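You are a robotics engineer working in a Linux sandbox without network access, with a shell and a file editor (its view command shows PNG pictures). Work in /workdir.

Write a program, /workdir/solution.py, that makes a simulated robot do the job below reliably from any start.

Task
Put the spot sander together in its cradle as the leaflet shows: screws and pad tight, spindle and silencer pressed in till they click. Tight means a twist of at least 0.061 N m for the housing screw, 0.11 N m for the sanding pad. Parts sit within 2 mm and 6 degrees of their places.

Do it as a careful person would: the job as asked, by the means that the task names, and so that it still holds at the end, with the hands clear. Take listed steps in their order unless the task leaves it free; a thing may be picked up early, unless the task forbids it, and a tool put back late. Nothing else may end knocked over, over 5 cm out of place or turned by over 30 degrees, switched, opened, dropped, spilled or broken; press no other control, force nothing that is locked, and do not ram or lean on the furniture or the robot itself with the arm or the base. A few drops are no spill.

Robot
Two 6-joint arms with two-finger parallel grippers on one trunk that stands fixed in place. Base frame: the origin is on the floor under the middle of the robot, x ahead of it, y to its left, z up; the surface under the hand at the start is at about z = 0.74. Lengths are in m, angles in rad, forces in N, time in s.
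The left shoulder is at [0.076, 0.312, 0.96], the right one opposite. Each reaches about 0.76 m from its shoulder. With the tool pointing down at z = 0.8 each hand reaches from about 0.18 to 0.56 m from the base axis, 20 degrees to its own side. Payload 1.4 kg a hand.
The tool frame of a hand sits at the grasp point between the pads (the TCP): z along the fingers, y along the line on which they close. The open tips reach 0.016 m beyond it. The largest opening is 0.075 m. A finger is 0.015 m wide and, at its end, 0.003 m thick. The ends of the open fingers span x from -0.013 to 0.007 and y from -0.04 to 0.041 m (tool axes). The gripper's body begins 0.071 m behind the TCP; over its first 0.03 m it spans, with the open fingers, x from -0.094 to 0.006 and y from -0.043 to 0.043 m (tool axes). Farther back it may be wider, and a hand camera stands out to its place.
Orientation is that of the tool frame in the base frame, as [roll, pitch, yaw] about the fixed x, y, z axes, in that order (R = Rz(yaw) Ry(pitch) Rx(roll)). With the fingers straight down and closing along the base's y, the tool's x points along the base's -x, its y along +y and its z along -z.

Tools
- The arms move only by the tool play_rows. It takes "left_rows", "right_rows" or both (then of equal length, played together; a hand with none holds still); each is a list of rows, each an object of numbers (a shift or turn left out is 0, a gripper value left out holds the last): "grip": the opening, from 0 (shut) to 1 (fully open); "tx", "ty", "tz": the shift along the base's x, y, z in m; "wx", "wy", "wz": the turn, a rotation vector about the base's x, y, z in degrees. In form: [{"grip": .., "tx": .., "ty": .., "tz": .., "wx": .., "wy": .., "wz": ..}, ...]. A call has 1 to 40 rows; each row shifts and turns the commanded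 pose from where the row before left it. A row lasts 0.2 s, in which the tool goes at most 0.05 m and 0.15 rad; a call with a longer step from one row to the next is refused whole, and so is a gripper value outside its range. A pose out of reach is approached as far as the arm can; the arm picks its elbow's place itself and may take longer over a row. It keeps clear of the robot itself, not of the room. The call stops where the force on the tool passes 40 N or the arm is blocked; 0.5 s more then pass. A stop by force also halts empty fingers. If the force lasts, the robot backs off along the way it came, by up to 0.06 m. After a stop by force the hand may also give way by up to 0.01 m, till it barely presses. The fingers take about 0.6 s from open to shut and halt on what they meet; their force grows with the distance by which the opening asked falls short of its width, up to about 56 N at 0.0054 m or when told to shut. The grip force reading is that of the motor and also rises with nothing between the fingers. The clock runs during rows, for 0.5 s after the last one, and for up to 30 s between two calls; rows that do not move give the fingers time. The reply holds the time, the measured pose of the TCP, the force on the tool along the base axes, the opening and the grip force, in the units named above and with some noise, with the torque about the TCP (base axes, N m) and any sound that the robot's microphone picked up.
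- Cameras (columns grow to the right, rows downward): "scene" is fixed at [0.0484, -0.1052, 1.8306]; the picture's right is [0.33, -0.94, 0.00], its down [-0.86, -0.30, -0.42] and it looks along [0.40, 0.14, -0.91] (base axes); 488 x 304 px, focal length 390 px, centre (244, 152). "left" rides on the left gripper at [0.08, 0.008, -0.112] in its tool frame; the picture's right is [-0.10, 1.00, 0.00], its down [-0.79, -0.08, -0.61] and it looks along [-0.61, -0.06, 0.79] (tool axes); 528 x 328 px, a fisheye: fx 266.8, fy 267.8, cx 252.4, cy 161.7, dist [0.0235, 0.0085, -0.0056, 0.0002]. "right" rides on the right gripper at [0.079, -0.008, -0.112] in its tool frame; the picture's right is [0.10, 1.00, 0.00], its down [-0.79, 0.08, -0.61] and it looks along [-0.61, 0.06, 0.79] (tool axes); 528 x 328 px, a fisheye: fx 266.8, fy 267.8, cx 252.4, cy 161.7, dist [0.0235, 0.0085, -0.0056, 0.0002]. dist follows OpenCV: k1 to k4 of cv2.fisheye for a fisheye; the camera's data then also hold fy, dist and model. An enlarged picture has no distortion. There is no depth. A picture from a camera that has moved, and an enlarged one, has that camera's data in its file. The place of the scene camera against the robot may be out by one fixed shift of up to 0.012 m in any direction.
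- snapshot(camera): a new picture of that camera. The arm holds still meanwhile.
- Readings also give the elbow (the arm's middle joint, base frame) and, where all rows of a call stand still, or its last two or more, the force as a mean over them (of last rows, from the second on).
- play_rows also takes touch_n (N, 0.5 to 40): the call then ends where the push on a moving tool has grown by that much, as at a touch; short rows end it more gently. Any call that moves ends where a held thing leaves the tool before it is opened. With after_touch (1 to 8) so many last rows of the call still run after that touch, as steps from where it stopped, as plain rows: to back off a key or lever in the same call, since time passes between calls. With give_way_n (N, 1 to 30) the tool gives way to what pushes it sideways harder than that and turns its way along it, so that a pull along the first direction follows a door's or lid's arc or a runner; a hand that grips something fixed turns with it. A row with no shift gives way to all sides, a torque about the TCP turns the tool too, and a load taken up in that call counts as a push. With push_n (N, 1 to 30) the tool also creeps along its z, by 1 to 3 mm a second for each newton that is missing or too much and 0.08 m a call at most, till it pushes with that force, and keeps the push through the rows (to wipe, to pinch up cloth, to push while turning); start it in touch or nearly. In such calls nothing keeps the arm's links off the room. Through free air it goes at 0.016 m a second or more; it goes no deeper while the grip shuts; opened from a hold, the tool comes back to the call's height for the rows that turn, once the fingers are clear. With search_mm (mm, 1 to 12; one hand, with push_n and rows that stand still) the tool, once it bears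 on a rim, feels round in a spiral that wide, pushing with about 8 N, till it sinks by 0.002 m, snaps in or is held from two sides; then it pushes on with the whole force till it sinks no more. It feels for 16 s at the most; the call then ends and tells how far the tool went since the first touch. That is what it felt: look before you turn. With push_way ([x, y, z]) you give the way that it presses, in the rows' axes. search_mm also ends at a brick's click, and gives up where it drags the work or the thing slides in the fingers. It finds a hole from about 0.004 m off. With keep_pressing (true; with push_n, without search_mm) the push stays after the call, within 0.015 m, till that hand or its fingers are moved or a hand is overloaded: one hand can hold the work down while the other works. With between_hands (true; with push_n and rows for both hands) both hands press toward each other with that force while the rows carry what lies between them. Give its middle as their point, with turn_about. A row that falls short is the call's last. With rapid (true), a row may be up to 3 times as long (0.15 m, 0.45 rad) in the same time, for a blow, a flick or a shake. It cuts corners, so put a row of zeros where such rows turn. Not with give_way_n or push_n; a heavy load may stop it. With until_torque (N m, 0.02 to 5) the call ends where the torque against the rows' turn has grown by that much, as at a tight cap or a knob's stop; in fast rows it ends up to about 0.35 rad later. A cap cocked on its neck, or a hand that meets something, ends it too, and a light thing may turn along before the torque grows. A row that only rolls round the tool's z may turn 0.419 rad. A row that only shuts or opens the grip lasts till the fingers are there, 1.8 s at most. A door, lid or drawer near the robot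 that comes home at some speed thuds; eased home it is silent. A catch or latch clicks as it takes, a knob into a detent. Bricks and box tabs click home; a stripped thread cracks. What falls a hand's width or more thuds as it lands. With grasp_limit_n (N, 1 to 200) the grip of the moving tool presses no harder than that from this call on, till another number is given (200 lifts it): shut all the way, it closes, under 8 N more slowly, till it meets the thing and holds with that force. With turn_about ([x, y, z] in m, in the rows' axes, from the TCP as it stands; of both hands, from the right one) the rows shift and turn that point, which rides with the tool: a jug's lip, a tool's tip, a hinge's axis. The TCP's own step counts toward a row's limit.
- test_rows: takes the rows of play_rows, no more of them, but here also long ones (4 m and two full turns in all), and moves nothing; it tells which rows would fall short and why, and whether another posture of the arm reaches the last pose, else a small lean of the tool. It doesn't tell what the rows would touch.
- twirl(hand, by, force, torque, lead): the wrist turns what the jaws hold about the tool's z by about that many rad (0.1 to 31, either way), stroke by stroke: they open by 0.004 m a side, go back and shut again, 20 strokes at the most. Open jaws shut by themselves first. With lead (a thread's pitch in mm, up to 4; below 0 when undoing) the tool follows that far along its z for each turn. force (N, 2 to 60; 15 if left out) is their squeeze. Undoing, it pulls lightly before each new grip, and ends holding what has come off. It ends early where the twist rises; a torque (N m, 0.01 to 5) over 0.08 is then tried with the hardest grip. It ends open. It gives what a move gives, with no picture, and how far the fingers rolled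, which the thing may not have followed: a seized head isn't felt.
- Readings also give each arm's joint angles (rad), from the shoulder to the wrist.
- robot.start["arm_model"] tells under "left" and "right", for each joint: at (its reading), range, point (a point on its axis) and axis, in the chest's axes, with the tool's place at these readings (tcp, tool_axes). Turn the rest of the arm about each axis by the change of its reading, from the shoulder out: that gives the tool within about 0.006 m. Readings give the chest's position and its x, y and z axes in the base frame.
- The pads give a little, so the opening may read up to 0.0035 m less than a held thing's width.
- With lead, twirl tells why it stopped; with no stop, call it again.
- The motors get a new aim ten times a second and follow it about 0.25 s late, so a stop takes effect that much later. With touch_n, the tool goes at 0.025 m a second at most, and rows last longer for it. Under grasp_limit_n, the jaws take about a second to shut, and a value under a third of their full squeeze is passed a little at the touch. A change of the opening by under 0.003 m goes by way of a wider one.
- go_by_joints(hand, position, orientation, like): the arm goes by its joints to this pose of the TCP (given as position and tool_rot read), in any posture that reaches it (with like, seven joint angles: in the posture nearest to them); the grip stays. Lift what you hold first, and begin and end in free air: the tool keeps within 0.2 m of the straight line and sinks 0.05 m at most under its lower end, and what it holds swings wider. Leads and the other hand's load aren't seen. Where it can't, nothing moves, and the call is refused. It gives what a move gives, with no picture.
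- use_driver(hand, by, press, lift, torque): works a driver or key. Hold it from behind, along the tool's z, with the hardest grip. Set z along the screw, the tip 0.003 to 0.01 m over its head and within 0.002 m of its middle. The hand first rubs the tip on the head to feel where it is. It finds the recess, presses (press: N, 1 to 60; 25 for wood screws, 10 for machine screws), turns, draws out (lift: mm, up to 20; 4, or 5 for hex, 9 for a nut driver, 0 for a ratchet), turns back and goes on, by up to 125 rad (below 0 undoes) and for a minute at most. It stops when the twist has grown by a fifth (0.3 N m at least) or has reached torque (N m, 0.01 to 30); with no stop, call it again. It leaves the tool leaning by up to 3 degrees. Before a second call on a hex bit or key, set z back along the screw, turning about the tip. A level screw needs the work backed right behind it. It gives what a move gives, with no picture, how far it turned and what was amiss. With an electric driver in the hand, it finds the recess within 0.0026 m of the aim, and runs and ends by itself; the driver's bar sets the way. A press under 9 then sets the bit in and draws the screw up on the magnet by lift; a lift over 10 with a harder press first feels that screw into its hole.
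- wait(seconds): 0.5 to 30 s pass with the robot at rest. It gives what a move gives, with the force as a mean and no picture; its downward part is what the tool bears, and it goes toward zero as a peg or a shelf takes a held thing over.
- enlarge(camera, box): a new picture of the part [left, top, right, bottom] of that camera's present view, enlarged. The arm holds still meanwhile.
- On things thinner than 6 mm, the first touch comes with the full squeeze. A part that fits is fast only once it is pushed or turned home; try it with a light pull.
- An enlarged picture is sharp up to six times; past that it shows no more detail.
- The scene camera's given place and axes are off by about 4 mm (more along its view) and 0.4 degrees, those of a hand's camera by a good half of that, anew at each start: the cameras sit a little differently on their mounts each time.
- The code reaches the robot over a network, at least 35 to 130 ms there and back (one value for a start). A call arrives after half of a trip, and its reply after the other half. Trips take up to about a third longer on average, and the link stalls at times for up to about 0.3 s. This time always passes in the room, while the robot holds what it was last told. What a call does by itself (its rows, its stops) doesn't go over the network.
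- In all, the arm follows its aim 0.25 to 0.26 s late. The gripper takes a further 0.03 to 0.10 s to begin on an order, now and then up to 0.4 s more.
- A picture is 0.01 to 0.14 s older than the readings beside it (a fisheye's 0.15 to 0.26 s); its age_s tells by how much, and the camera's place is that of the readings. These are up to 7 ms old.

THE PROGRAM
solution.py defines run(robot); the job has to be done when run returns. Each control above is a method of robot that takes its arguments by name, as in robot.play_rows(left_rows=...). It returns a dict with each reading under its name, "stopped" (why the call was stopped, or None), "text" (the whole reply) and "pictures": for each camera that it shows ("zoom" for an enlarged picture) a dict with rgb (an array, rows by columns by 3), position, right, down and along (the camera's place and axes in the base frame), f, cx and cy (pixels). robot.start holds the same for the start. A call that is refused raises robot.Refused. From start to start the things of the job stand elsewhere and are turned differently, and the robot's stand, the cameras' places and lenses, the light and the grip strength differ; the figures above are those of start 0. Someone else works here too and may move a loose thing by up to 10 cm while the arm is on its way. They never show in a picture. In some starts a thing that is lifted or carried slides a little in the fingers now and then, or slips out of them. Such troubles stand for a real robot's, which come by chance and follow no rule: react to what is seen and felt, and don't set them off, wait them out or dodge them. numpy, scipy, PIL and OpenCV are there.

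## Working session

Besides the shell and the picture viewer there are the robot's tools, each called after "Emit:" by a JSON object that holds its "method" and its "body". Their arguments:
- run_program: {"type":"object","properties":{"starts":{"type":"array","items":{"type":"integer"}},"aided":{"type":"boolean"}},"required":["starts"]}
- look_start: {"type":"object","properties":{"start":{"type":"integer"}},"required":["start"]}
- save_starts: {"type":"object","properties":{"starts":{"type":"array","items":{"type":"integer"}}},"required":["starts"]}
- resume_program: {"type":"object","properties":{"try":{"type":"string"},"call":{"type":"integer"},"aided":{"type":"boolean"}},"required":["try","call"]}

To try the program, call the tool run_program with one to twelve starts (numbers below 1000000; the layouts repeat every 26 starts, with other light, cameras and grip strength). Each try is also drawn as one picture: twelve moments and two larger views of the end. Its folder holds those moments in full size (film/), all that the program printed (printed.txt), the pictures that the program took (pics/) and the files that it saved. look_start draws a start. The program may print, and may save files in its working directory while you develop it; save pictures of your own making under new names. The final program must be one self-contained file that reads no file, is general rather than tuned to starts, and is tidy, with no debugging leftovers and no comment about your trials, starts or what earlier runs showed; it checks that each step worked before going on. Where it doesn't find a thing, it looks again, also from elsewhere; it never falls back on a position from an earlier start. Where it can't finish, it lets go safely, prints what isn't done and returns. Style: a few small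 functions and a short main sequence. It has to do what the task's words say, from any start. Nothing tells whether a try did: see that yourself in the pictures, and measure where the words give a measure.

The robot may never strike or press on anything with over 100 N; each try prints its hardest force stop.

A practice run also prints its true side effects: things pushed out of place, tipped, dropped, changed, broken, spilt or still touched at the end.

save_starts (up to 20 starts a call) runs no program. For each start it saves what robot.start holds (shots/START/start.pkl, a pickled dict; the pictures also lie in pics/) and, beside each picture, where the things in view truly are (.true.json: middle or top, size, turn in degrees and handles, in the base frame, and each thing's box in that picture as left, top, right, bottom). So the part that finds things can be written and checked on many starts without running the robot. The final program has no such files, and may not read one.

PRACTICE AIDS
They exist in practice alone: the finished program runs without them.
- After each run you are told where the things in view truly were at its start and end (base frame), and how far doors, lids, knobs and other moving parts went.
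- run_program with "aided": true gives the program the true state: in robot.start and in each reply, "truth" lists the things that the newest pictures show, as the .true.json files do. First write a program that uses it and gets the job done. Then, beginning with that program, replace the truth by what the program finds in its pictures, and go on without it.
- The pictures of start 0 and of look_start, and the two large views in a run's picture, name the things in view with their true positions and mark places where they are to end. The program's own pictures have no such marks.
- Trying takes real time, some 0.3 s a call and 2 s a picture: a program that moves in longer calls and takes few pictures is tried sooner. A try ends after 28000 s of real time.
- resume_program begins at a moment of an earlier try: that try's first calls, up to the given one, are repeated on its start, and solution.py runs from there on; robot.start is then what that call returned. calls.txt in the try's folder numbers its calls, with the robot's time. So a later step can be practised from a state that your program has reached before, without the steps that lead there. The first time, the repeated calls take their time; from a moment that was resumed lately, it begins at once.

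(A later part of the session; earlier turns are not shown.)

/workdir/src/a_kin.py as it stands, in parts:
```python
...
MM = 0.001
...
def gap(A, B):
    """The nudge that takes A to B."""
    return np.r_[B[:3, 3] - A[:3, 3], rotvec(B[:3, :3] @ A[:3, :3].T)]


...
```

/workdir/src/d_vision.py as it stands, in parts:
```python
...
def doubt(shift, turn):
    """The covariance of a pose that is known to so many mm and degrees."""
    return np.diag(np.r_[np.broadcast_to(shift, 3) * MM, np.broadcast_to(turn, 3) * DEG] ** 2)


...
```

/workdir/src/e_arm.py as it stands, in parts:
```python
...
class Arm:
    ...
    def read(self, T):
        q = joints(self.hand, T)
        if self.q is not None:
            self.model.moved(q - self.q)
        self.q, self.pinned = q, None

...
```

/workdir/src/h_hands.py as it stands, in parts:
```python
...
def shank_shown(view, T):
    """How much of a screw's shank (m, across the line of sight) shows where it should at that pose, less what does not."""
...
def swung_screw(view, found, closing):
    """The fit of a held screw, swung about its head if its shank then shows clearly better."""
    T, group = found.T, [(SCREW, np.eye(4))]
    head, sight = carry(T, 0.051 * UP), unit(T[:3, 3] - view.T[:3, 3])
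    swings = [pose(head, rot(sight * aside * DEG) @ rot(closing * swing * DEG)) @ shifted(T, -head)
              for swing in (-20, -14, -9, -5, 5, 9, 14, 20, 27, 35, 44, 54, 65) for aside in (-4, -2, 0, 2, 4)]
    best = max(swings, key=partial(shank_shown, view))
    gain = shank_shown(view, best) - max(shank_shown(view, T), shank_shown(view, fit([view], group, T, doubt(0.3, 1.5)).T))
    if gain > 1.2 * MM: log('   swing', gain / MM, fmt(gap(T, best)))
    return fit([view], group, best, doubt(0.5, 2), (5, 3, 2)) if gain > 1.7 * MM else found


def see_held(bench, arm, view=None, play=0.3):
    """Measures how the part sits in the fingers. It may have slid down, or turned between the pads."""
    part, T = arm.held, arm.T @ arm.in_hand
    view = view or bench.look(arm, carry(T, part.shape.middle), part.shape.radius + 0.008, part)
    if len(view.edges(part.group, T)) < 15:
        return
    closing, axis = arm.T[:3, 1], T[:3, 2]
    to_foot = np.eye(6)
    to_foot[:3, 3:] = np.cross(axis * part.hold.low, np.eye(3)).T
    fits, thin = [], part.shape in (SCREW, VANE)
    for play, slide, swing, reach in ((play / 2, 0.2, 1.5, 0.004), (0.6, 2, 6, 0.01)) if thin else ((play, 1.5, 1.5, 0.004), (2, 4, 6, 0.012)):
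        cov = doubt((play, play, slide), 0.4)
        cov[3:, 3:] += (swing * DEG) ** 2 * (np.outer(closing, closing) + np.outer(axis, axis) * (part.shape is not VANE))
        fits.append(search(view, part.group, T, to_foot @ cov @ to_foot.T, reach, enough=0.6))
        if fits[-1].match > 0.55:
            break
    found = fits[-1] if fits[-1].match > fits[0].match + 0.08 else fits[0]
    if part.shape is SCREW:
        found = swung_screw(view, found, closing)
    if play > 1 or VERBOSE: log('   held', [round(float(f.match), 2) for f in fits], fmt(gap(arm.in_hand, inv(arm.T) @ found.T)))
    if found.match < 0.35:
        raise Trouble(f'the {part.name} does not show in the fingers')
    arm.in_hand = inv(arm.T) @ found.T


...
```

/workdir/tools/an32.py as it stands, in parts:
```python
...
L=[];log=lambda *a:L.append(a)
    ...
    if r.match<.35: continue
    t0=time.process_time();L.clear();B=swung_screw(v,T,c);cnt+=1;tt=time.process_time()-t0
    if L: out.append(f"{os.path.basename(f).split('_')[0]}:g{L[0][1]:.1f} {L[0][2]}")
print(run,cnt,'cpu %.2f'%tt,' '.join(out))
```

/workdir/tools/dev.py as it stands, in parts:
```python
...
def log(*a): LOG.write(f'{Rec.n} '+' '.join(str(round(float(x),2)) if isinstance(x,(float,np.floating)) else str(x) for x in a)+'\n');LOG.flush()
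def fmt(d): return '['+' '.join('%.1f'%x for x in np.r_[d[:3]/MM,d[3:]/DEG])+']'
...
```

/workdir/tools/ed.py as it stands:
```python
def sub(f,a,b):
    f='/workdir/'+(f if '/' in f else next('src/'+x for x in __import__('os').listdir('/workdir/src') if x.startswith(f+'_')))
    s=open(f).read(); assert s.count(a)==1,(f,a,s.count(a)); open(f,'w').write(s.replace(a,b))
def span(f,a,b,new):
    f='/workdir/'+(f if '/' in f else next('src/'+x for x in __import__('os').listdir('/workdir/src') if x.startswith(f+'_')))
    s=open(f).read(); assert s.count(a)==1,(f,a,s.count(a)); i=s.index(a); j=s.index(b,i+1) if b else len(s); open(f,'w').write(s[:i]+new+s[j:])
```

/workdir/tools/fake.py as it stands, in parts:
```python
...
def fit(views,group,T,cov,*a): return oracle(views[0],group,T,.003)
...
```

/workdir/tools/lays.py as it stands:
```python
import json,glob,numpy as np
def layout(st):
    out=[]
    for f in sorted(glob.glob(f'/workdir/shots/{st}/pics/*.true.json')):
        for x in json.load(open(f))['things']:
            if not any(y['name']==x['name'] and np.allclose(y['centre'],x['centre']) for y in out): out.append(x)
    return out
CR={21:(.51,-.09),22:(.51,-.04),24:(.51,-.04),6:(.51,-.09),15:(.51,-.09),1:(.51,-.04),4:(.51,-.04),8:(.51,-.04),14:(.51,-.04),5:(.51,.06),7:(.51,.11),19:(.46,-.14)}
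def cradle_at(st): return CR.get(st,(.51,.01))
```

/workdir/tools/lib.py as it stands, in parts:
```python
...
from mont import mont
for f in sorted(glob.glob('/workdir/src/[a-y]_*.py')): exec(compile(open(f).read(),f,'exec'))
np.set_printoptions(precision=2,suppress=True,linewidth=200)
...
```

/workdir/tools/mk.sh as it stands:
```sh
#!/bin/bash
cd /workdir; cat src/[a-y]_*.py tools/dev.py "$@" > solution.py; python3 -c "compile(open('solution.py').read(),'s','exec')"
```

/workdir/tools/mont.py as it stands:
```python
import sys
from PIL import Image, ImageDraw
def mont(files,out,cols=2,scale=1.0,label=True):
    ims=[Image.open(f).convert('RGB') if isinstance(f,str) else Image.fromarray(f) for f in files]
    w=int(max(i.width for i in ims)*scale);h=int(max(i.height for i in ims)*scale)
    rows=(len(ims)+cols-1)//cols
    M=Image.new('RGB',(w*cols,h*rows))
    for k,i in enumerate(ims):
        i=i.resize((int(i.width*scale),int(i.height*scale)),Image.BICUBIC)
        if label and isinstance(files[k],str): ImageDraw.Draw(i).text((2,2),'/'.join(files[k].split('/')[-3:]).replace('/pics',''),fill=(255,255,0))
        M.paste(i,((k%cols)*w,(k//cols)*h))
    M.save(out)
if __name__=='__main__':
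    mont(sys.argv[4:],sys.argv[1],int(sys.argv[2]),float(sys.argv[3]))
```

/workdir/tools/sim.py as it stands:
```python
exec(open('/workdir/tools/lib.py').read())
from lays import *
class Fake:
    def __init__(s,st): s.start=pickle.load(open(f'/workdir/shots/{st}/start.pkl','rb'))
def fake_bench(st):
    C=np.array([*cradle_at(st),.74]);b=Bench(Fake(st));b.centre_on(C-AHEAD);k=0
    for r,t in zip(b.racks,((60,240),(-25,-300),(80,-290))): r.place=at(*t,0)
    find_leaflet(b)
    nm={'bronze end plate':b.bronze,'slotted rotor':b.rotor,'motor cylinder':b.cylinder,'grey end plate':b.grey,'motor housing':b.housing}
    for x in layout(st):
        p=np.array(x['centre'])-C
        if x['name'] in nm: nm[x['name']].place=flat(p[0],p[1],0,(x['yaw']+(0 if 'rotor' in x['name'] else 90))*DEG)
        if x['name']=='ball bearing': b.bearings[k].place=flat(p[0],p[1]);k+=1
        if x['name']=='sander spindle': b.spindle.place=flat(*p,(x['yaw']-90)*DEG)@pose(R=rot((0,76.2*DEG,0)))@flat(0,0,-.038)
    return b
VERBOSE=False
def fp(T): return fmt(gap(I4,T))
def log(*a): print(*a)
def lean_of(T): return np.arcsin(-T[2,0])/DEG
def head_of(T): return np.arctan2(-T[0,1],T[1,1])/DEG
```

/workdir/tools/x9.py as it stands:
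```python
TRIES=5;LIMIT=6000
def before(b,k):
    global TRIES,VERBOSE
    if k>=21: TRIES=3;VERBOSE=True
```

```bash
cd /workdir && cat tools/fake.py; for f in runs/02[458]_start*/log.txt; do awk -v F=$(basename $(dirname $f)) '/=====/{on=($0~/fitting the screw/); if(on) printf "%s",(k++==0?"\n" F ":":" |")} on&&/##### screw/{printf " %s e%s L%s",substr($4,1,1),$6,$10} on&&/seat ease/{printf " (s%s h%.0f l%.0f)",$4,$6,$8} on&&/ down 0/{printf "d"} on&&/TROUBLE/{printf " [T]"}' $f; done
```

```text
# offline smoke test: perfect arm, oracle vision.  usage: fake.py START [fault ...]
exec(open('/workdir/tools/sim.py').read())
import os,traceback,copy
ST=int(sys.argv[1]);FAULTS=dict(a.split('=') for a in sys.argv[2:]);os.makedirs('/tmp/fk',exist_ok=True);os.chdir('/tmp/fk')
W=fake_bench(ST);C=np.array([*cradle_at(ST),.74]);rng=np.random.default_rng(ST)
for p in W.parts+W.fixtures: p.true=p.T.copy();p.on=p is W.head
def seats_of(p):
    m=W.bronze if p is W.rotor else W.rotor if p.shape is VANE else W.housing if p.shape in(SCREW,SPINDLE) else W.spindle if p is W.pad else W.head
    if p.shape is VANE: return [m.true@s for s in SLOTS]
    if p.shape is SCREW: return [m.true@s.seat.pose for s in W.screws]
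    if p.shape is BEARING: return [W.head.true@at(0,0,35)]+[W.grey.true@at(0,0,3)]*W.grey.on
    return [m.true@p.seat.pose]
def seat_near(p,T,r=1.2*MM): return next((S for S in sorted(seats_of(p),key=lambda S:np.linalg.norm((S-T)[:3,3])) if np.hypot(*(S-T)[:2,3])<r and T[2,3]<S[2,3]+p.seat.depth+MM),None)
class R:
    class Refused(Exception): pass
    def __init__(s):
        s.start=W.robot.start;s.t=0;s.h={}
        for a in W.arms: s.h[a.hand]=dict(aim=a.aim.copy(),T=a.aim.copy(),w=.075,held=None,mount=a.mount,opt=a.optics,count=0)
    def reply(s,stopped=None,text=''):
        r=dict(stopped=stopped,text=text,time_s=round(s.t,1))
        for k,h in s.h.items(): r|={k+'_position':h['T'][:3,3],k+'_tool_rot':Rotation.from_matrix(h['T'][:3,:3]).as_euler('xyz'),k+'_grip_width':h['w']}
        return r
    def drop(s,h,lost=False):
        p,h['held']=h['held'],None;S=None if lost else seat_near(p,p.true,2*MM)
        if S is not None:
            z=S[2,3] if not p.seat.thread else p.true[2,3] if p.on else S[2,3]+p.seat.thread.rest
            p.true=flat(*S[:2,3],z,yaw_of(S) if p.period and p is not W.rotor else yaw_of(p.true));p.on=True
        elif p.home and not lost and np.linalg.norm((p.true-p.home.thing.true@p.home.pose)[:3,3])<.004: pass
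        else:
            xy=p.true[:2,3]+(np.array([0,.13]) if np.hypot(*p.true[:2,3])<.1 else 0);r=p.rests[-1] if lost else p.rests[0]
            p.true=flat(*xy,0,yaw_of(p.true@inv(r)))@shifted(r,-r[:3,3]*[1,1,0]);p.on=False;print('   [world] on table',p.name,fp(p.true))
    def play_rows(s,left_rows=None,right_rows=None,rapid=False,until_torque=None,grasp_limit_n=None):
        hand='left' if left_rows else 'right';h=s.h[hand];text='';s.t+=.6;assert 0<len(left_rows or right_rows)<=40
        for r in left_rows or right_rows:
            d=np.array([r[k] for k in('tx','ty','tz','wx','wy','wz')])*[1,1,1,DEG,DEG,DEG];s.t+=.2
            if np.linalg.norm(d[:3])>.05*(1+2*rapid) or np.linalg.norm(d[3:])>.15*(1+2*rapid): raise s.Refused(f'long row {d}')
            h['aim']=nudged(h['aim'],d);q=joints(hand,h['aim'])
            if slack(q+[0,0,.15,0,0,0])<-.03: print('   [world] out of reach',q,[f.name for f in traceback.extract_stack()][-7:-2])
            p=h['held'];T=forward(hand,q-W.arms[hand=='right'].strain(q,UP*(p.weight if p else 0))-Arm.LEAD+rng.normal(size=6)*3e-4)
            if p:
                P=shifted(T,-C)@h['in'];S=seat_near(p,P,(6 if seat_near(p,p.true) is None else 25)*MM);turn=wrap(yaw_of(P)-yaw_of(p.true));h['count']+=1
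                if p.on and p.seat.thread:
                    z=p.true[2,3]+turn/2/np.pi*(.83 if p.shape is SCREW else 1.2)*MM;p.true=flat(*p.true[:2,3],max(z,seat_near(p,p.true)[2,3]),yaw_of(P))
                    if z<p.true[2,3] and until_torque: h['aim']=h['T'];return s.reply('the torque grew by the amount asked')
                elif p.shape is VANE and seat_near(p,p.true,2*MM) is not None and P[2,3]<.064 and abs(turn)>.02:
                    for x in [W.rotor]+[v for v in W.vanes if v.on]: x.true=flat(yaw=turn)@x.true
                    p.true=P
                else:
                    low=(S[2,3]+(p.seat.thread.rest if p.seat.thread else 0) if S is not None else 0 if P[2,2]>.9 else -1)
                    if P[2,3]<low: text='heard: snap' if p.seat.clicks and S is not None else '';T=shifted(T,(low-P[2,3])*UP)
                    if S is not None and P[2,3]<S[2,3]+p.seat.depth-MM: T=shifted(T,(S-P)[:3,3]*[1,1,0])
                    p.true=shifted(T,-C)@h['in']
                    if FAULTS.get(p.name.split()[0])==str(h['count']): del FAULTS[p.name.split()[0]];s.drop(h,True);h['w']=0;h['aim']=h['T']=T;return s.reply('the held thing left the tool')
            h['T']=T
            if 'grip' in r:
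                w=r['grip']*.075
                if p and w>h['w']+MM: s.drop(h)
                if not h['held']:
                    for x in W.parts[1:]:
                        I=inv(shifted(T,-C))@x.true;g=carry(I,x.hold.low*UP)
                        if w<x.hold.width<h['w'] and np.linalg.norm(g-[0,0,.014])<(.012 if x.hold.width>.03 else .007) and not(x.on and not x.seat.thread): h['held'],h['in'],h['count']=x,I,0;h['w']=x.hold.width-MM;break
                    else: h['w']=w
        return s.reply(None,text)
    def enlarge(s,camera,box):
        s.t+=.1
        if camera=='scene': return dict(pictures=dict(zoom=s.start['pictures']['scene']))
        h=s.h[camera];T=h['T']@h['mount'];o=h['opt'];k=528/(box[2]-box[0]);assert box[0]>-1e-6 and box[3]<328.01
        return dict(pictures=dict(zoom=dict(rgb=np.zeros((528,528,3),np.uint8),f=o['f']*k*.9,cx=(o['cx']-box[0])*k,cy=(o['cy']-box[1])*k,position=T[:3,3],right=T[:3,0],down=T[:3,1],along=T[:3,2])))
robot=R()
def oracle(view,group,T,reach,period=0):
    shape=group[0][0]
    if shape in FINGERS.values(): return Fit(T,doubt(.1,.1),.9,99)
    cam=min((shifted(h['T']@h['mount'],-C) for h in robot.h.values()),key=lambda c:np.linalg.norm((c-view.T)[:3,3]));fix=view.T@inv(cam)
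    x=min((x for x in W.parts+W.fixtures if x.shape is shape),key=lambda x:np.linalg.norm((fix@x.true-T)[:3,3]));X=fix@x.true
    if isinstance(x,Part): X=min((X@flat(yaw=a) for a in np.arange(0,6.28,x.period or DEG/2)),key=lambda Y:np.linalg.norm(gap(Y,T)[3:]))
    n=len(view.edges(group,X));ok=np.linalg.norm((X-T)[:3,3])<reach*1.5+.002 and n>8
    if 0<n<25: print('   [world] few edges',x.name,n)
    return Fit(X if ok else T,doubt(.1,.1),.9*ok,n)
def search(view,group,T,cov,reach,period=0,enough=.8): return oracle(view,group,T,reach)
def fit(views,group,T,cov,*a): return oracle(views[0],group,T,.003)
def spot(view,group,rests,period,cells,slack=1,count=4):
    if group[0][0] is CRADLE: return [(.9,pose(C-AHEAD))]
    return [(.9,x.true) for x in W.parts+W.fixtures if x.shape is group[0][0] and not x.on and len(cells) and np.abs(cells-x.true[:3,3])[:,:2].max(1).min()<.06 and any(abs(r[2,2]-x.true[2,2])<.1 and abs(r[2,3]-x.true[2,3])<.012 for r in rests)]
def truths(*a): pass
def log(*a):
    if str(a[0]).startswith(('##','TROU','   rotor','   better','   hard','   regrip','   clicked')): print(*[round(float(x),2) if isinstance(x,(float,np.floating)) else x for x in a])
b=Bench(robot)
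for k,(name,step) in enumerate(steps_of(b)):
    try: step()
    except Trouble as t: print('STOPPED',k,name,t);break
clear_hands(b);print('sim',round(robot.t),'off:',[p.name for p in W.parts[1:] if not p.on or p.true[2,3]>seat_near(p,p.true)[2,3]+MM/2])

024_start0: r e0.76 L30.0 (s0.61 h36 l29)d | r e1.11 L18.0 (s0.92 h32 l17)d | r e0.76 L30.0 (s0.62 h32 l28)d
024_start1: r e0.95 L24.0 (s0.81 h32 l22)d | r e1.2 L12.0 (s0.98 h32 l11)d | r e0.95 L24.0 (s0.81 h29 l23)d
024_start11: r e0.76 L30.0 (s0.66 h39 l27)d | r e1.11 L18.0 (s0.95 h39 l15)d | r e0.86 L24.0 (s-inf h0 l22)d
024_start13: r e0.76 L30.0 (s0.63 h38 l29)d | r e1.11 L18.0 (s0.93 h37 l17)d | r e0.76 L30.0 (s0.62 h34 l29)dd
024_start16: r e0.76 L30.0 (s0.66 h40 l28)d | r e1.11 L18.0 (s0.93 h38 l16)d | r e0.87 L24.0 (s-inf h3 l22)dddd
024_start17: r e0.76 L30.0 (s0.66 h37 l27)d | r e1.11 L18.0 (s0.95 h36 l16)d | r e0.76 L30.0 (s0.66 h32 l28)d
024_start18: r e0.76 L30.0 (s0.62 h36 l29)d | r e1.11 L18.0 (s0.6 h35 l17)d | r e0.76 L30.0 (s0.6 h32 l29)d
024_start3: r e0.76 L30.0 (s0.68 h38 l27)d | r e1.11 L18.0 (s0.94 h37 l16)d | r e0.76 L30.0 (s0.64 h34 l29)d
024_start5: l e0.57 L36.0 (s0.54 h-26 l32)d | r e0.79 L24.0 (s-inf h2 l21)d | r e0.57 L36.0 (s0.37 h36 l33)d
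024_start6: r e1.11 L18.0 (s0.91 h29 l18)d | r e1.2 L12.0 (s0.97 h24 l11)d | r e0.95 L24.0 (s0.82 h20 l23)d
024_start7: l e0.76 L30.0 (s0.71 h-23 l26)d | r e0.76 L30.0 (s-inf h-3 l28)dddddddd [T] (s-inf h2 l27)dddddddd [T] (s-inf h2 l21) [T] (s-inf h2 l21) [T] (s-inf h2 l21) [T] | r e0.37 L42.0 (s0.25 h41 l42)d
025_start10: r e0.76 L30.0 (s0.57 h34 l27)d | r e1.11 L18.0 (s0.8 h38 l16)d | r e0.76 L30.0 (s0.63 h33 l29)d
025_start12: r e0.76 L30.0 (s0.6 h33 l30)d | r e1.11 L18.0 (s0.91 h33 l18)d | r e0.76 L30.0 (s0.62 h29 l29)d
025_start14: r e0.95 L24.0 (s0.8 h33 l22)d | r e1.2 L12.0 (s0.98 h29 l11)d | r e0.95 L24.0 (s0.8 h25 l23)d
025_start15: r e1.11 L18.0 (s0.91 h26 l16)d | r e1.2 L12.0 (s0.98 h25 l11)d | r e1.11 L18.0 (s0.92 h22 l18)d
025_start16: r e0.76 L30.0 (s0.67 h40 l27)d | r e1.11 L18.0 (s0.93 h37 l16)d | r e0.84 L24.0 (s0.07 h34 l23)d
025_start17: r e0.76 L30.0 (s0.64 h37 l28)d | r e1.11 L18.0 (s0.93 h37 l16)d | r e0.76 L30.0 (s0.65 h33 l28)d
025_start2: r e0.76 L30.0 (s0.63 h36 l28)d | r e1.11 L18.0 (s0.91 h33 l17)d | r e0.76 L30.0 (s0.61 h29 l29)d
025_start4: r e0.95 L24.0 (s0.81 h28 l23)d | r e1.2 L12.0 (s0.96 h28 l12)d | r e0.95 L24.0 (s0.8 h24 l23)d
025_start7: l e0.76 L30.0 (s0.62 h-19 l29)d | r e0.76 L30.0 (s0.41 h49 l29)dd | r e0.37 L42.0 (s0.32 h41 l39)d
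025_start8: r e0.95 L24.0 (s0.82 h32 l22)d | r e1.2 L12.0 (s0.99 h28 l12)d | r e0.95 L24.0 (s0.82 h28 l22)d
025_start9: r e0.76 L30.0 (s0.63 h36 l29)d | r e1.11 L18.0 (s0.91 h36 l17)dd | r e0.76 L30.0 (s0.6 h33 l30)ddd
```

```bash
cd /workdir && python3 - <<'E'
exec(open('/workdir/tools/ed.py').read())
sub('h',"log('   swing', gain / MM, fmt(gap(T, best)))","log('   swing', gain / MM, fmt(gap(T, best)), shank_shown(view, best) / MM)")
sub('tools/an32.py',"B=swung_screw(v,T,c)","B=swung_screw(v,r,c)")
sub('tools/an32.py','''{L[0][2]}")''','''{L[0][2]} abs{L[0][3]:.1f} m{r.match:.2f}>{B.match:.2f} {fmt(gap(T,B.T))}\\n")''')
E
nproc; (timeout 500 python3 tools/an32.py 029_start73 & timeout 500 python3 tools/an32.py 029_start46 & timeout 500 python3 tools/an32.py 029_start53 & wait) 2>&1 | tail -40
```

```text
2
029_start73 29 cpu 0.14 503:g3.7 [-7.02 -3.83 0.40 -4.30 7.91 0.19] abs14.1 m0.68>0.80 [-7.13 -3.92 0.34 -3.77 7.26 0.16]
 507:g1.7 [-34.71 -21.06 22.19 -27.34 46.49 1.36] abs14.4 m0.78>0.45 [-34.64 -20.61 22.36 -27.07 46.60 1.20]
 511:g10.8 [-34.99 -20.61 22.17 -27.05 46.67 0.70] abs16.9 m0.87>0.65 [-34.96 -20.35 22.23 -27.02 46.85 0.64]
 515:g15.5 [-39.65 -22.93 30.00 -32.36 56.31 0.27] abs18.7 m0.73>0.81 [-39.54 -22.77 30.06 -32.17 56.16 0.21]

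029_start46 18 cpu 0.15 
029_start53 28 cpu 0.15 
```

```bash
cd /workdir && python3 - <<'E'
exec(open('/workdir/tools/ed.py').read())
span('h',"    gain = shank_shown(view, best)","def see_held",'''    unswung = max(3 * MM, *(shank_shown(view, T) for T in (T, fit([view], group, T, doubt(0.3, 1.5)).T)))
    if shank_shown(view, best) > unswung + 1.2 * MM: log('   swing', (shank_shown(view, best) - unswung) / MM, fmt(gap(T, best)), shank_shown(view, best) / MM)
    return fit([view], group, best, doubt(0.5, 2), (5, 3, 2)) if shank_shown(view, best) > unswung + 1.7 * MM else found


''')
E
tools/mk.sh tools/x9.py; (timeout 500 python3 tools/fake.py 0 > /tmp/f0.txt 2>&1 & timeout 500 python3 tools/fake.py 21 first=6 > /tmp/f21.txt 2>&1; wait); tail -52 /tmp/f0.txt | cut -c1-150; grep -v "hard\|rotor" /tmp/f21.txt | cut -c1-150 | tail -42
```

```text
##### housing left ease -inf direct False lean -30.0
   better place [(np.float64(1.0146571198423877), np.int64(122))] [-170.00 -320.00 0.00 0.00 0.00 72.00]
   [world] on table housing [-177.40 -320.12 0.00 0.00 0.00 72.24]
##### housing right ease 0.85 direct True lean 24.0
##### screw right ease 0.57 direct True lean 36.0
##### screw right ease 0.95 direct True lean 24.0
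##### screw right ease 0.57 direct True lean 36.0
##### screw down screw left 116 lean 30.0 -32.0
##### firm 60 lean 30.0 -44.0
   hard 56.0 False  w 7.0 [-12.8   13.29 -21.49]
   hard 56.0 False  w 7.0 [-12.95  13.11 -21.19]
   hard 56.0 False  w 7.0 [-13.03  12.78 -21.78]
   hard 56.0 False  w 7.0 [-13.24  12.71 -21.56]
   hard 56.0 False  w 7.0 [-12.78  13.13 -21.56]
   hard 56.0 False  w 7.0 [-12.8   13.39 -21.73]
   hard 0.0 True asked w 7.0 [-0.46 -1.71  0.22]
   hard 4.0 True asked w 7.0 [2.75 2.72 5.12]
##### screw down screw right 164 lean 30.0 76.0
##### firm 60 lean 30.0 -4.0
   hard 56.0 False  w 7.0 [-14.14  -3.13 -19.49]
   hard 56.0 False  w 7.0 [-13.95  -2.91 -19.71]
   hard 56.0 False  w 7.0 [-14.27  -2.89 -19.7 ]
   hard 56.0 False  w 7.0 [-14.33  -3.   -19.77]
   hard 56.0 False  w 7.0 [-14.29  -2.75 -19.2 ]
   hard 56.0 False  w 7.0 [-14.17  -3.15 -19.77]
   hard 0.0 True asked w 7.0 [ 0.15 -0.54 -0.53]
   hard 0.0 True asked w 7.0 [-0.22 -0.52 -0.65]
##### screw down screw left 52 lean 30.0 -40.0
##### firm 52 lean 30.0 -40.0
   hard 48.0 False  w 7.0 [-14.1   14.17 -26.05]
   hard 48.0 False  w 7.0 [-13.64  14.23 -25.42]
   hard 48.0 False  w 7.0 [-13.59  14.47 -25.64]
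   hard 48.0 False  w 7.0 [-13.61  14.32 -25.44]
   hard 48.0 False  w 7.0 [-13.5   14.83 -25.95]
   hard 48.0 False  w 7.0 [-13.28  14.41 -25.52]
   hard 48.0 False  w 7.0 [-13.62  14.33 -25.43]
   hard 0.0 True asked w 7.0 [-0.66 -0.96 -0.54]
   hard 4.0 True asked w 7.0 [3.18 2.78 5.56]
##### spindle right ease -0.22 direct False lean 60.0
   better place [(np.float64(0.2962999102731064), np.int64(256)), (np.float64(0.500589242890119), np.int64(206)), (np.float64(0.1453687613875565), np.
   [world] on table spindle [-185.51 -276.98 4.94 -47.33 65.39 60.36]
##### spindle right ease 0.32 direct True lean 42.0
   clicked True [-0.01 -0.01 -0.35 0.19 0.18 0.01]
##### silencer right ease 1.17 direct True lean 12.0
   clicked True [0.01 -0.01 -0.01 0.08 0.01 -0.19]
##### pad right ease 0.95 direct True lean 24.0
   [world] few edges spindle 21
##### screw down pad left 124 lean 30.0 -12.0
##### firm 120 lean 30.0 -16.0
   hard 0.0 True asked w 61.0 [-0.37 -1.01 -0.36]
   hard 4.0 True asked w 61.0 [1.41 2.66 4.07]
sim 1529 off: []
leaflet 0.33442414 [190.50 103.00 0.00 0.00 0.00 6.02]
   better place [(np.float64(0.1509313770791957), np.int64(120)), (np.float64(0.2868988547228667), np.int64(121)), (np.float64(0.5107829516011184), np
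   [world] on table spindle [-195.13 163.49 4.94 -31.72 71.44 40.46]
##### first bearing right ease 0.91 direct True lean 12.0
##### bronze plate right ease 0.65 direct True lean 24.0
##### cylinder right ease 0.9 direct True lean 12.0
##### vane left ease 0.61 direct True lean 30.0
   [world] few edges vane 8
##### vane left ease 0.48 direct True lean 36.0
   [world] few edges vane 15
   [world] few edges vane 24
##### vane left ease 0.61 direct True lean 30.0
   [world] few edges vane 14
TROUBLE the vane does not show in its seat
Setback: the vane does not show in its seat.
   [world] few edges cradle 19
TROUBLE not to be seen: vane
Setback: not to be seen: vane.
   [world] few edges cradle 17
TROUBLE not to be seen: vane
Setback: not to be seen: vane.
   [world] few edges cradle 19
TROUBLE not to be seen: vane
Setback: not to be seen: vane.
   [world] few edges cradle 16
TROUBLE not to be seen: vane
Setback: not to be seen: vane.
   [world] few edges cradle 17
TROUBLE not to be seen: vane
Setback: not to be seen: vane.
   [world] few edges cradle 18
TROUBLE not to be seen: vane
Setback: not to be seen: vane.
   [world] few edges cradle 20
TROUBLE not to be seen: vane
Setback: not to be seen: vane.
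STOPPED 7 fitting the vane not to be seen: vane
sim 605 off: ['first bearing', 'vane', 'vane', 'grey plate', 'housing', 'screw', 'screw', 'screw', 'spindle', 'silencer', 'pad']
```

```bash
cd /workdir && grep -v "hard" /tmp/f21.txt | cut -c1-150 | head -32; mkdir -p /tmp/oldw && sed 's#/workdir/src/#/workdir/old/src_029/#' tools/lib.py > /tmp/oldw/lib.py && sed 's#/workdir/tools/lib.py#/tmp/oldw/lib.py#' tools/sim.py > /tmp/oldw/sim.py && sed 's#/workdir/tools/sim.py#/tmp/oldw/sim.py#' tools/fake.py > /tmp/oldw/fake.py; ls old/src_029; timeout 300 python3 /tmp/oldw/fake.py 21 2>&1 | grep -v hard | cut -c1-150 | head -36
```

```text
leaflet 0.33442414 [190.50 103.00 0.00 0.00 0.00 6.02]
   better place [(np.float64(0.1509313770791957), np.int64(120)), (np.float64(0.2868988547228667), np.int64(121)), (np.float64(0.5107829516011184), np
   [world] on table spindle [-195.13 163.49 4.94 -31.72 71.44 40.46]
##### first bearing right ease 0.91 direct True lean 12.0
##### bronze plate right ease 0.65 direct True lean 24.0
##### rotor right ease 1.17 direct True lean 12.0
##### cylinder right ease 0.9 direct True lean 12.0
##### vane left ease 0.61 direct True lean 30.0
   [world] few edges vane 8
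   rotor off 0.03 turn -0.03 [0.00 -0.00 44.00 -0.00 -0.00 -161.97]
##### vane left ease 0.48 direct True lean 36.0
   [world] few edges vane 15
   rotor off 0.03 turn -36.03 [-0.00 -0.00 44.00 -0.00 -0.00 -161.97]
   rotor off -35.95 turn -0.05 [0.00 -0.00 44.00 0.00 0.00 162.05]
   [world] few edges vane 24
##### vane left ease 0.61 direct True lean 30.0
   [world] few edges vane 14
   rotor off -35.95 turn -36.05 [-0.00 0.00 44.00 0.00 0.00 162.05]
   rotor off -53.62 turn -18.38 [0.00 -0.00 44.00 0.00 0.00 144.38]
   rotor off -46.8 turn -25.2 [-0.00 -0.00 44.00 0.00 0.00 151.20]
   rotor off -44.1 turn -27.9 [-0.00 -0.00 44.00 0.00 0.00 153.90]
TROUBLE the vane does not show in its seat
Setback: the vane does not show in its seat.
   [world] few edges cradle 19
TROUBLE not to be seen: vane
Setback: not to be seen: vane.
   [world] few edges cradle 17
TROUBLE not to be seen: vane
Setback: not to be seen: vane.
   [world] few edges cradle 19
TROUBLE not to be seen: vane
Setback: not to be seen: vane.
a_kin.py
b_shape.py
c_models.py
d_vision.py
e_arm.py
f_plan.py
g_bench.py
h_hands.py
i_steps.py
j_survey.py
k_main.py
leaflet 0.33442414 [190.50 103.00 0.00 0.00 0.00 6.02]
   better place [(np.float64(0.1509313770791957), np.int64(120)), (np.float64(0.2868988547228667), np.int64(121)), (np.float64(0.5107829516011184), np
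   [world] on table spindle [-195.13 163.49 4.94 -31.72 71.44 40.46]
##### first bearing right ease 0.92 direct True lean 12.0
##### bronze plate right ease 0.65 direct True lean 24.0
##### rotor right ease 1.17 direct True lean 12.0
##### cylinder right ease 0.9 direct True lean 12.0
##### vane left ease 0.61 direct True lean 30.0
   [world] few edges vane 8
   rotor off 0.03 turn -0.03 [0.00 0.00 44.00 -0.00 -0.00 -161.97]
##### vane left ease 0.48 direct True lean 36.0
   [world] few edges vane 12
   regrip 1.9 [-1.33 -2.75 -0.49 -0.12 0.13 -0.28]
   [world] few edges vane 15
   rotor off 0.03 turn -36.03 [-0.00 0.00 44.00 -0.00 -0.00 -161.97]
   rotor off -35.98 turn -0.02 [0.00 -0.00 44.00 0.00 0.00 162.02]
   [world] few edges vane 23
##### vane left ease 0.61 direct True lean 30.0
   [world] few edges vane 14
   rotor off -35.98 turn -36.02 [-0.00 0.00 44.00 0.00 0.00 162.02]
   rotor off -53.8 turn -18.2 [0.00 0.00 44.00 0.00 0.00 144.20]
   rotor off -52.22 turn -19.78 [0.00 -0.00 44.00 0.00 0.00 145.78]
   rotor off -47.57 turn -24.43 [0.00 0.00 44.00 0.00 0.00 150.43]
   [world] few edges vane 15
##### vane left ease 0.25 direct True lean 42.0
   [world] few edges vane 16
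   rotor off -51.61 turn -56.39 [0.00 -0.00 44.00 0.00 0.00 146.39]
   rotor off -108.07 turn 0.07 [-0.00 0.00 44.00 0.00 0.00 89.93]
   [world] few edges vane 23
##### vane left ease 0.63 direct True lean 30.0
   [world] few edges vane 17
   rotor off -108.07 turn -35.93 [0.00 0.00 44.00 0.00 0.00 89.93]
   rotor off -130.78 turn -13.22 [-0.00 -0.00 44.00 0.00 0.00 67.22]
   rotor off -134.41 turn -9.59 [-0.00 0.00 44.00 0.00 0.00 63.59]
   rotor off -134.19 turn -9.81 [-0.00 0.00 44.00 0.00 0.00 63.81]
   [world] few edges vane 21
```

```bash
cd /workdir && python3 tools/final.py && wc solution.py && grep -c "log(" solution.py; cp solution.py old/solution_030.py; rm -rf old/src_030; cp -r src old/src_030; diff old/solution_029.py solution.py | grep -c '^[<>]'; python3 -c "
import importlib.util,sys
s=importlib.util.spec_from_file_location('s','/workdir/solution.py');m=importlib.util.module_from_spec(s);s.loader.exec_module(m);print('ok',m.run)"
```

```text
unused def run
undefined set()
2148 lines, longest 143
DUPLICATES []
  2148  13986 104816 solution.py
2
91
ok <function run at 0x7febcdedcb80>
```

```bash
cd /workdir && grep -n "log(" solution.py; diff old/solution_029.py solution.py | grep '^[<>]' | cut -c1-170
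```

```text
464:        self.tone = cv2.GaussianBlur(np.log(self.rgb.astype(np.float32) + 25), (0, 0), 0.7)
1761:                ways.append((np.log(len(on)) + 0.42 * ease[i, j] - 1.3 * max(LEANS[i] - 30 * DEG, 0), arm, part.grasps[i, on]))
> SHANK = Shape(0.8).disc(2.4, 0, 44, rims=())
< Thread = namedtuple('Thread', 'rest turns opening light hard press slide torque')
> Thread = namedtuple('Thread', 'rest turns opening light hard press stroke slide torque')
<     bears down on it (N) then slides so far round it (rad), and last tests the torque.
>     bears down on it (N) then slides so far round it (rad) in strokes of so many headings, and last tests the torque.
<     """A part of the sander. It lies loose or stands in a rack, until it sits on its mate; its weight is in N."""
>     """A part of the sander. It lies loose or stands in a rack, until it sits on its mate; its weight is in N.
>     Its lift is how much higher than planned the hand has to aim to grip it well."""
<         self.weight, self.hold, self.seat = weight, hold, seat
>         self.weight, self.hold, self.seat, self.lift = weight, hold, seat, 0
< SCREW_THREAD = Thread(rest=5.1 * MM, turns=6.5, opening=0.0145, light=28, hard=56, press=5, slide=5.2, torque=0.12)
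< PAD_THREAD = Thread(rest=3.5 * MM, turns=3.15, opening=WIDEST, light=8, hard=12, press=0, slide=0, torque=0.2)
> SCREW_THREAD = Thread(rest=5.1 * MM, turns=6.5, opening=0.0145, light=28, hard=200, press=5, stroke=15, slide=5.2, torque=0.12)
> PAD_THREAD = Thread(rest=3.5 * MM, turns=3.15, opening=WIDEST, light=8, hard=12, press=0, stroke=30, slide=0, torque=0.2)
<         self.bearings = [Part('first bearing', BEARING, 0, 0.3, hold(28, 5.1), seat(head, at(0, 0, 35), 3, 1)),
<                          Part('second bearing', BEARING, 0, 0.3, hold(28, 5.1), seat(self.grey, at(0, 0, 3), 5, 2.5))]
>         self.bearings = [Part('first bearing', BEARING, 0, 0.3, hold(28, 4.8), seat(head, at(0, 0, 35), 3, 1)),
>                          Part('second bearing', BEARING, 0, 0.3, hold(28, 5), seat(self.grey, at(0, 0, 3), 5, 2.5))]
<         return any_turn(part, self.seat_ease(arm, part, part.goal @ part.grasps))
>         ease = any_turn(part, self.seat_ease(arm, part, part.goal @ part.grasps))
>         if part in self.screws:  # A screw may set itself less steeply in the fingers than planned.
>             ease[1:] = np.clip(ease[:-1], ease[1:] - 0.6, ease[1:])
>         return ease
> def shank_shown(view, T):
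>     """How much of a screw's shank (m, across the line of sight) shows where it should at that pose, less what does not."""
>     samples = view.edges([(SHANK, np.eye(4))], T)
>     if len(samples) == 0:
>         return 0
>     offset, clarity = view.nearest_edges(*view.project(samples, T), 4)
>     across = np.linalg.norm(np.cross(T[:3, 2], unit(T[:3, 3] - view.T[:3, 3])))
>     return (np.exp(-offset ** 2 / 8) * np.minimum(2 * clarity, 1) - 0.4).sum() * across * SHANK.step * MM / 2
> 
> 
> def swung_screw(view, found, closing):
>     """The fit of a held screw, swung about its head if its shank then shows clearly better."""
>     T, group = found.T, [(SCREW, np.eye(4))]
>     head, sight = carry(T, 0.051 * UP), unit(T[:3, 3] - view.T[:3, 3])
>     swings = [pose(head, rot(sight * aside * DEG) @ rot(closing * swing * DEG)) @ shifted(T, -head)
>               for swing in (-20, -14, -9, -5, 5, 9, 14, 20, 27, 35, 44, 54, 65) for aside in (-4, -2, 0, 2, 4)]
>     best = max(swings, key=partial(shank_shown, view))
>     unswung = max(3 * MM, *(shank_shown(view, T) for T in (T, fit([view], group, T, doubt(0.3, 1.5)).T)))
>     return fit([view], group, best, doubt(0.5, 2), (5, 3, 2)) if shank_shown(view, best) > unswung + 1.7 * MM else found
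> 
> 
>     if part.shape is SCREW:
>         found = swung_screw(view, found, closing)
<     relays, lift = 0, 0
>     relays = 0
<         if pick(bench, arm, part, shifted(grasp, lift * UP)):
>         if pick(bench, arm, part, shifted(grasp, part.lift * UP)):
<             too_deep = part in bench.bearings and relays < 3 and tips < 2.9 * MM
<             if direct and not too_deep:
>             ill_held = part in bench.bearings and relays < 3 and not 2.9 * MM < tips < 6.5 * MM
>             if direct and not ill_held:
<             relays, lift = relays + 1, lift + too_deep * min(4 * MM - tips, 1.5 * MM)
>             relays += 1
>             part.lift += ill_held * np.clip(4.3 * MM - tips, -1.5 * MM, 1.5 * MM)
< def slide_home(bench, arm, height):
<     """Lowers a part that has entered its seat to where it is let go, or as far as it will go."""
> def slide_home(bench, arm, height, near=0.7 * MM):
>     """Lowers a part that has entered its seat to near where it is let go, or as far as it will go."""
<     near = 0.7 * MM
>         if arm.held.shape is SCREW and (height > depth - MM or np.hypot(*miss[:2]) > 4 * MM + 0.15 * (depth - height)):
>             raise Trouble('the screw has missed its hole')
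<         see_both(bench, arm)
>         slide_home(bench, arm, -see_both(bench, arm)[2], 3 * MM)
< def stroke_for(bench, part):
> def stroke_for(bench, part, arms, longest):
<     for arm in bench.arms:
>     for arm in arms:
<             on = (j - np.arange(42)) % len(HEADINGS)
>             on = (j - np.arange(longest)) % len(HEADINGS)
<     """Turns a threaded part with a light grip until it should be tight; returns its height."""
>     """Turns a threaded part with a light grip until it should be tight."""
<                 return height
>                 return
<     arm, grasps = stroke_for(bench, part)
<     thread, stops, slid, height = part.seat.thread, 0, 0, run_down(bench, arm, part, grasps)
<     arm.grip(0, grasp_limit_n=thread.hard)
>     thread, stops, slid = part.seat.thread, 0, 0
>     arm, grasps = stroke_for(bench, part, bench.arms, 42)
>     run_down(bench, arm, part, grasps)
>     arm, grasps = stroke_for(bench, part, [arm], thread.stroke)
<         turn, stopped = firm_stroke(arm, part, stroke_poses(part, grasps[:30]), slid >= thread.slide)
>         height = come_onto(bench, arm, part, grasps, thread.hard)
>         turn, stopped = firm_stroke(arm, part, stroke_poses(part, grasps), slid >= thread.slide)
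<         height = come_onto(bench, arm, part, grasps, thread.hard)
< TRIES = 6
> TRIES = 8
>     if part in bench.bearings and arm.width < part.hold.width / 2:
>         part.lift = max(part.lift - 1.3 * MM, -2.6 * MM)
```

```bash
cd /workdir && for f in runs/02[458]_start*/log.txt; do awk '/=====/{on=($0~/fitting the screw/)} on&&/ home /{d=sqrt($5*$5+$7*$7); t=4+0.15*(50-$9); printf "%.1f %.1f %.2f\n",d,$9,d/t}' $f; done | sort -k3 -n | tail -5; for f in runs/02[458]_start*/log.txt; do awk '/=====/{on=($0~/fitting the screw/)} on&&/ home /{print $9}' $f; done | sort -n | tail -4;  for f in runs/02[45]_start*/log.txt; do awk '/=====/{on=($0~/fitting the vane/)} on&&/ home /{print int($9+.5)}' $f; done | sort -n | uniq -c
```

```text
7.0 28.2 0.96
9.0 31.6 1.33
10.3 34.7 1.64
12.9 36.0 2.12
13.4 37.0 2.26
31.6
34.7
36.0
37.0
      3 8
     15 9
     25 10
     27 11
     11 12
      1 13
      2 15
```

```bash
cd /workdir && for f in runs/02[458]_start*/log.txt; do awk -v F=$f '/=====/{on=($0~/fitting the screw/)} on&&/ home /{d=sqrt($5*$5+$7*$7); t=4+0.15*(50-$9); if(d/t>0.5) print F,$0}' $f; done
```

```text
runs/024_start7/log.txt 415    home 3.0 out -13.36 across 1.53 height 37.0 [1.79 2.18 0.39]
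runs/024_start7/log.txt 418    home 3.0 out -12.85 across 1.46 height 36.0 [ 1.94  2.73 -2.2 ]
runs/024_start7/log.txt 421    home 6.0 out -10.22 across 1.43 height 34.7 [ 1.41  2.48 -0.89]
runs/024_start7/log.txt 424    home 6.0 out -8.83 across 1.65 height 31.6 [ 1.73  2.15 -1.  ]
runs/024_start7/log.txt 427    home 9.0 out -6.81 across 1.47 height 28.2 [1.24 1.86 0.68]
```

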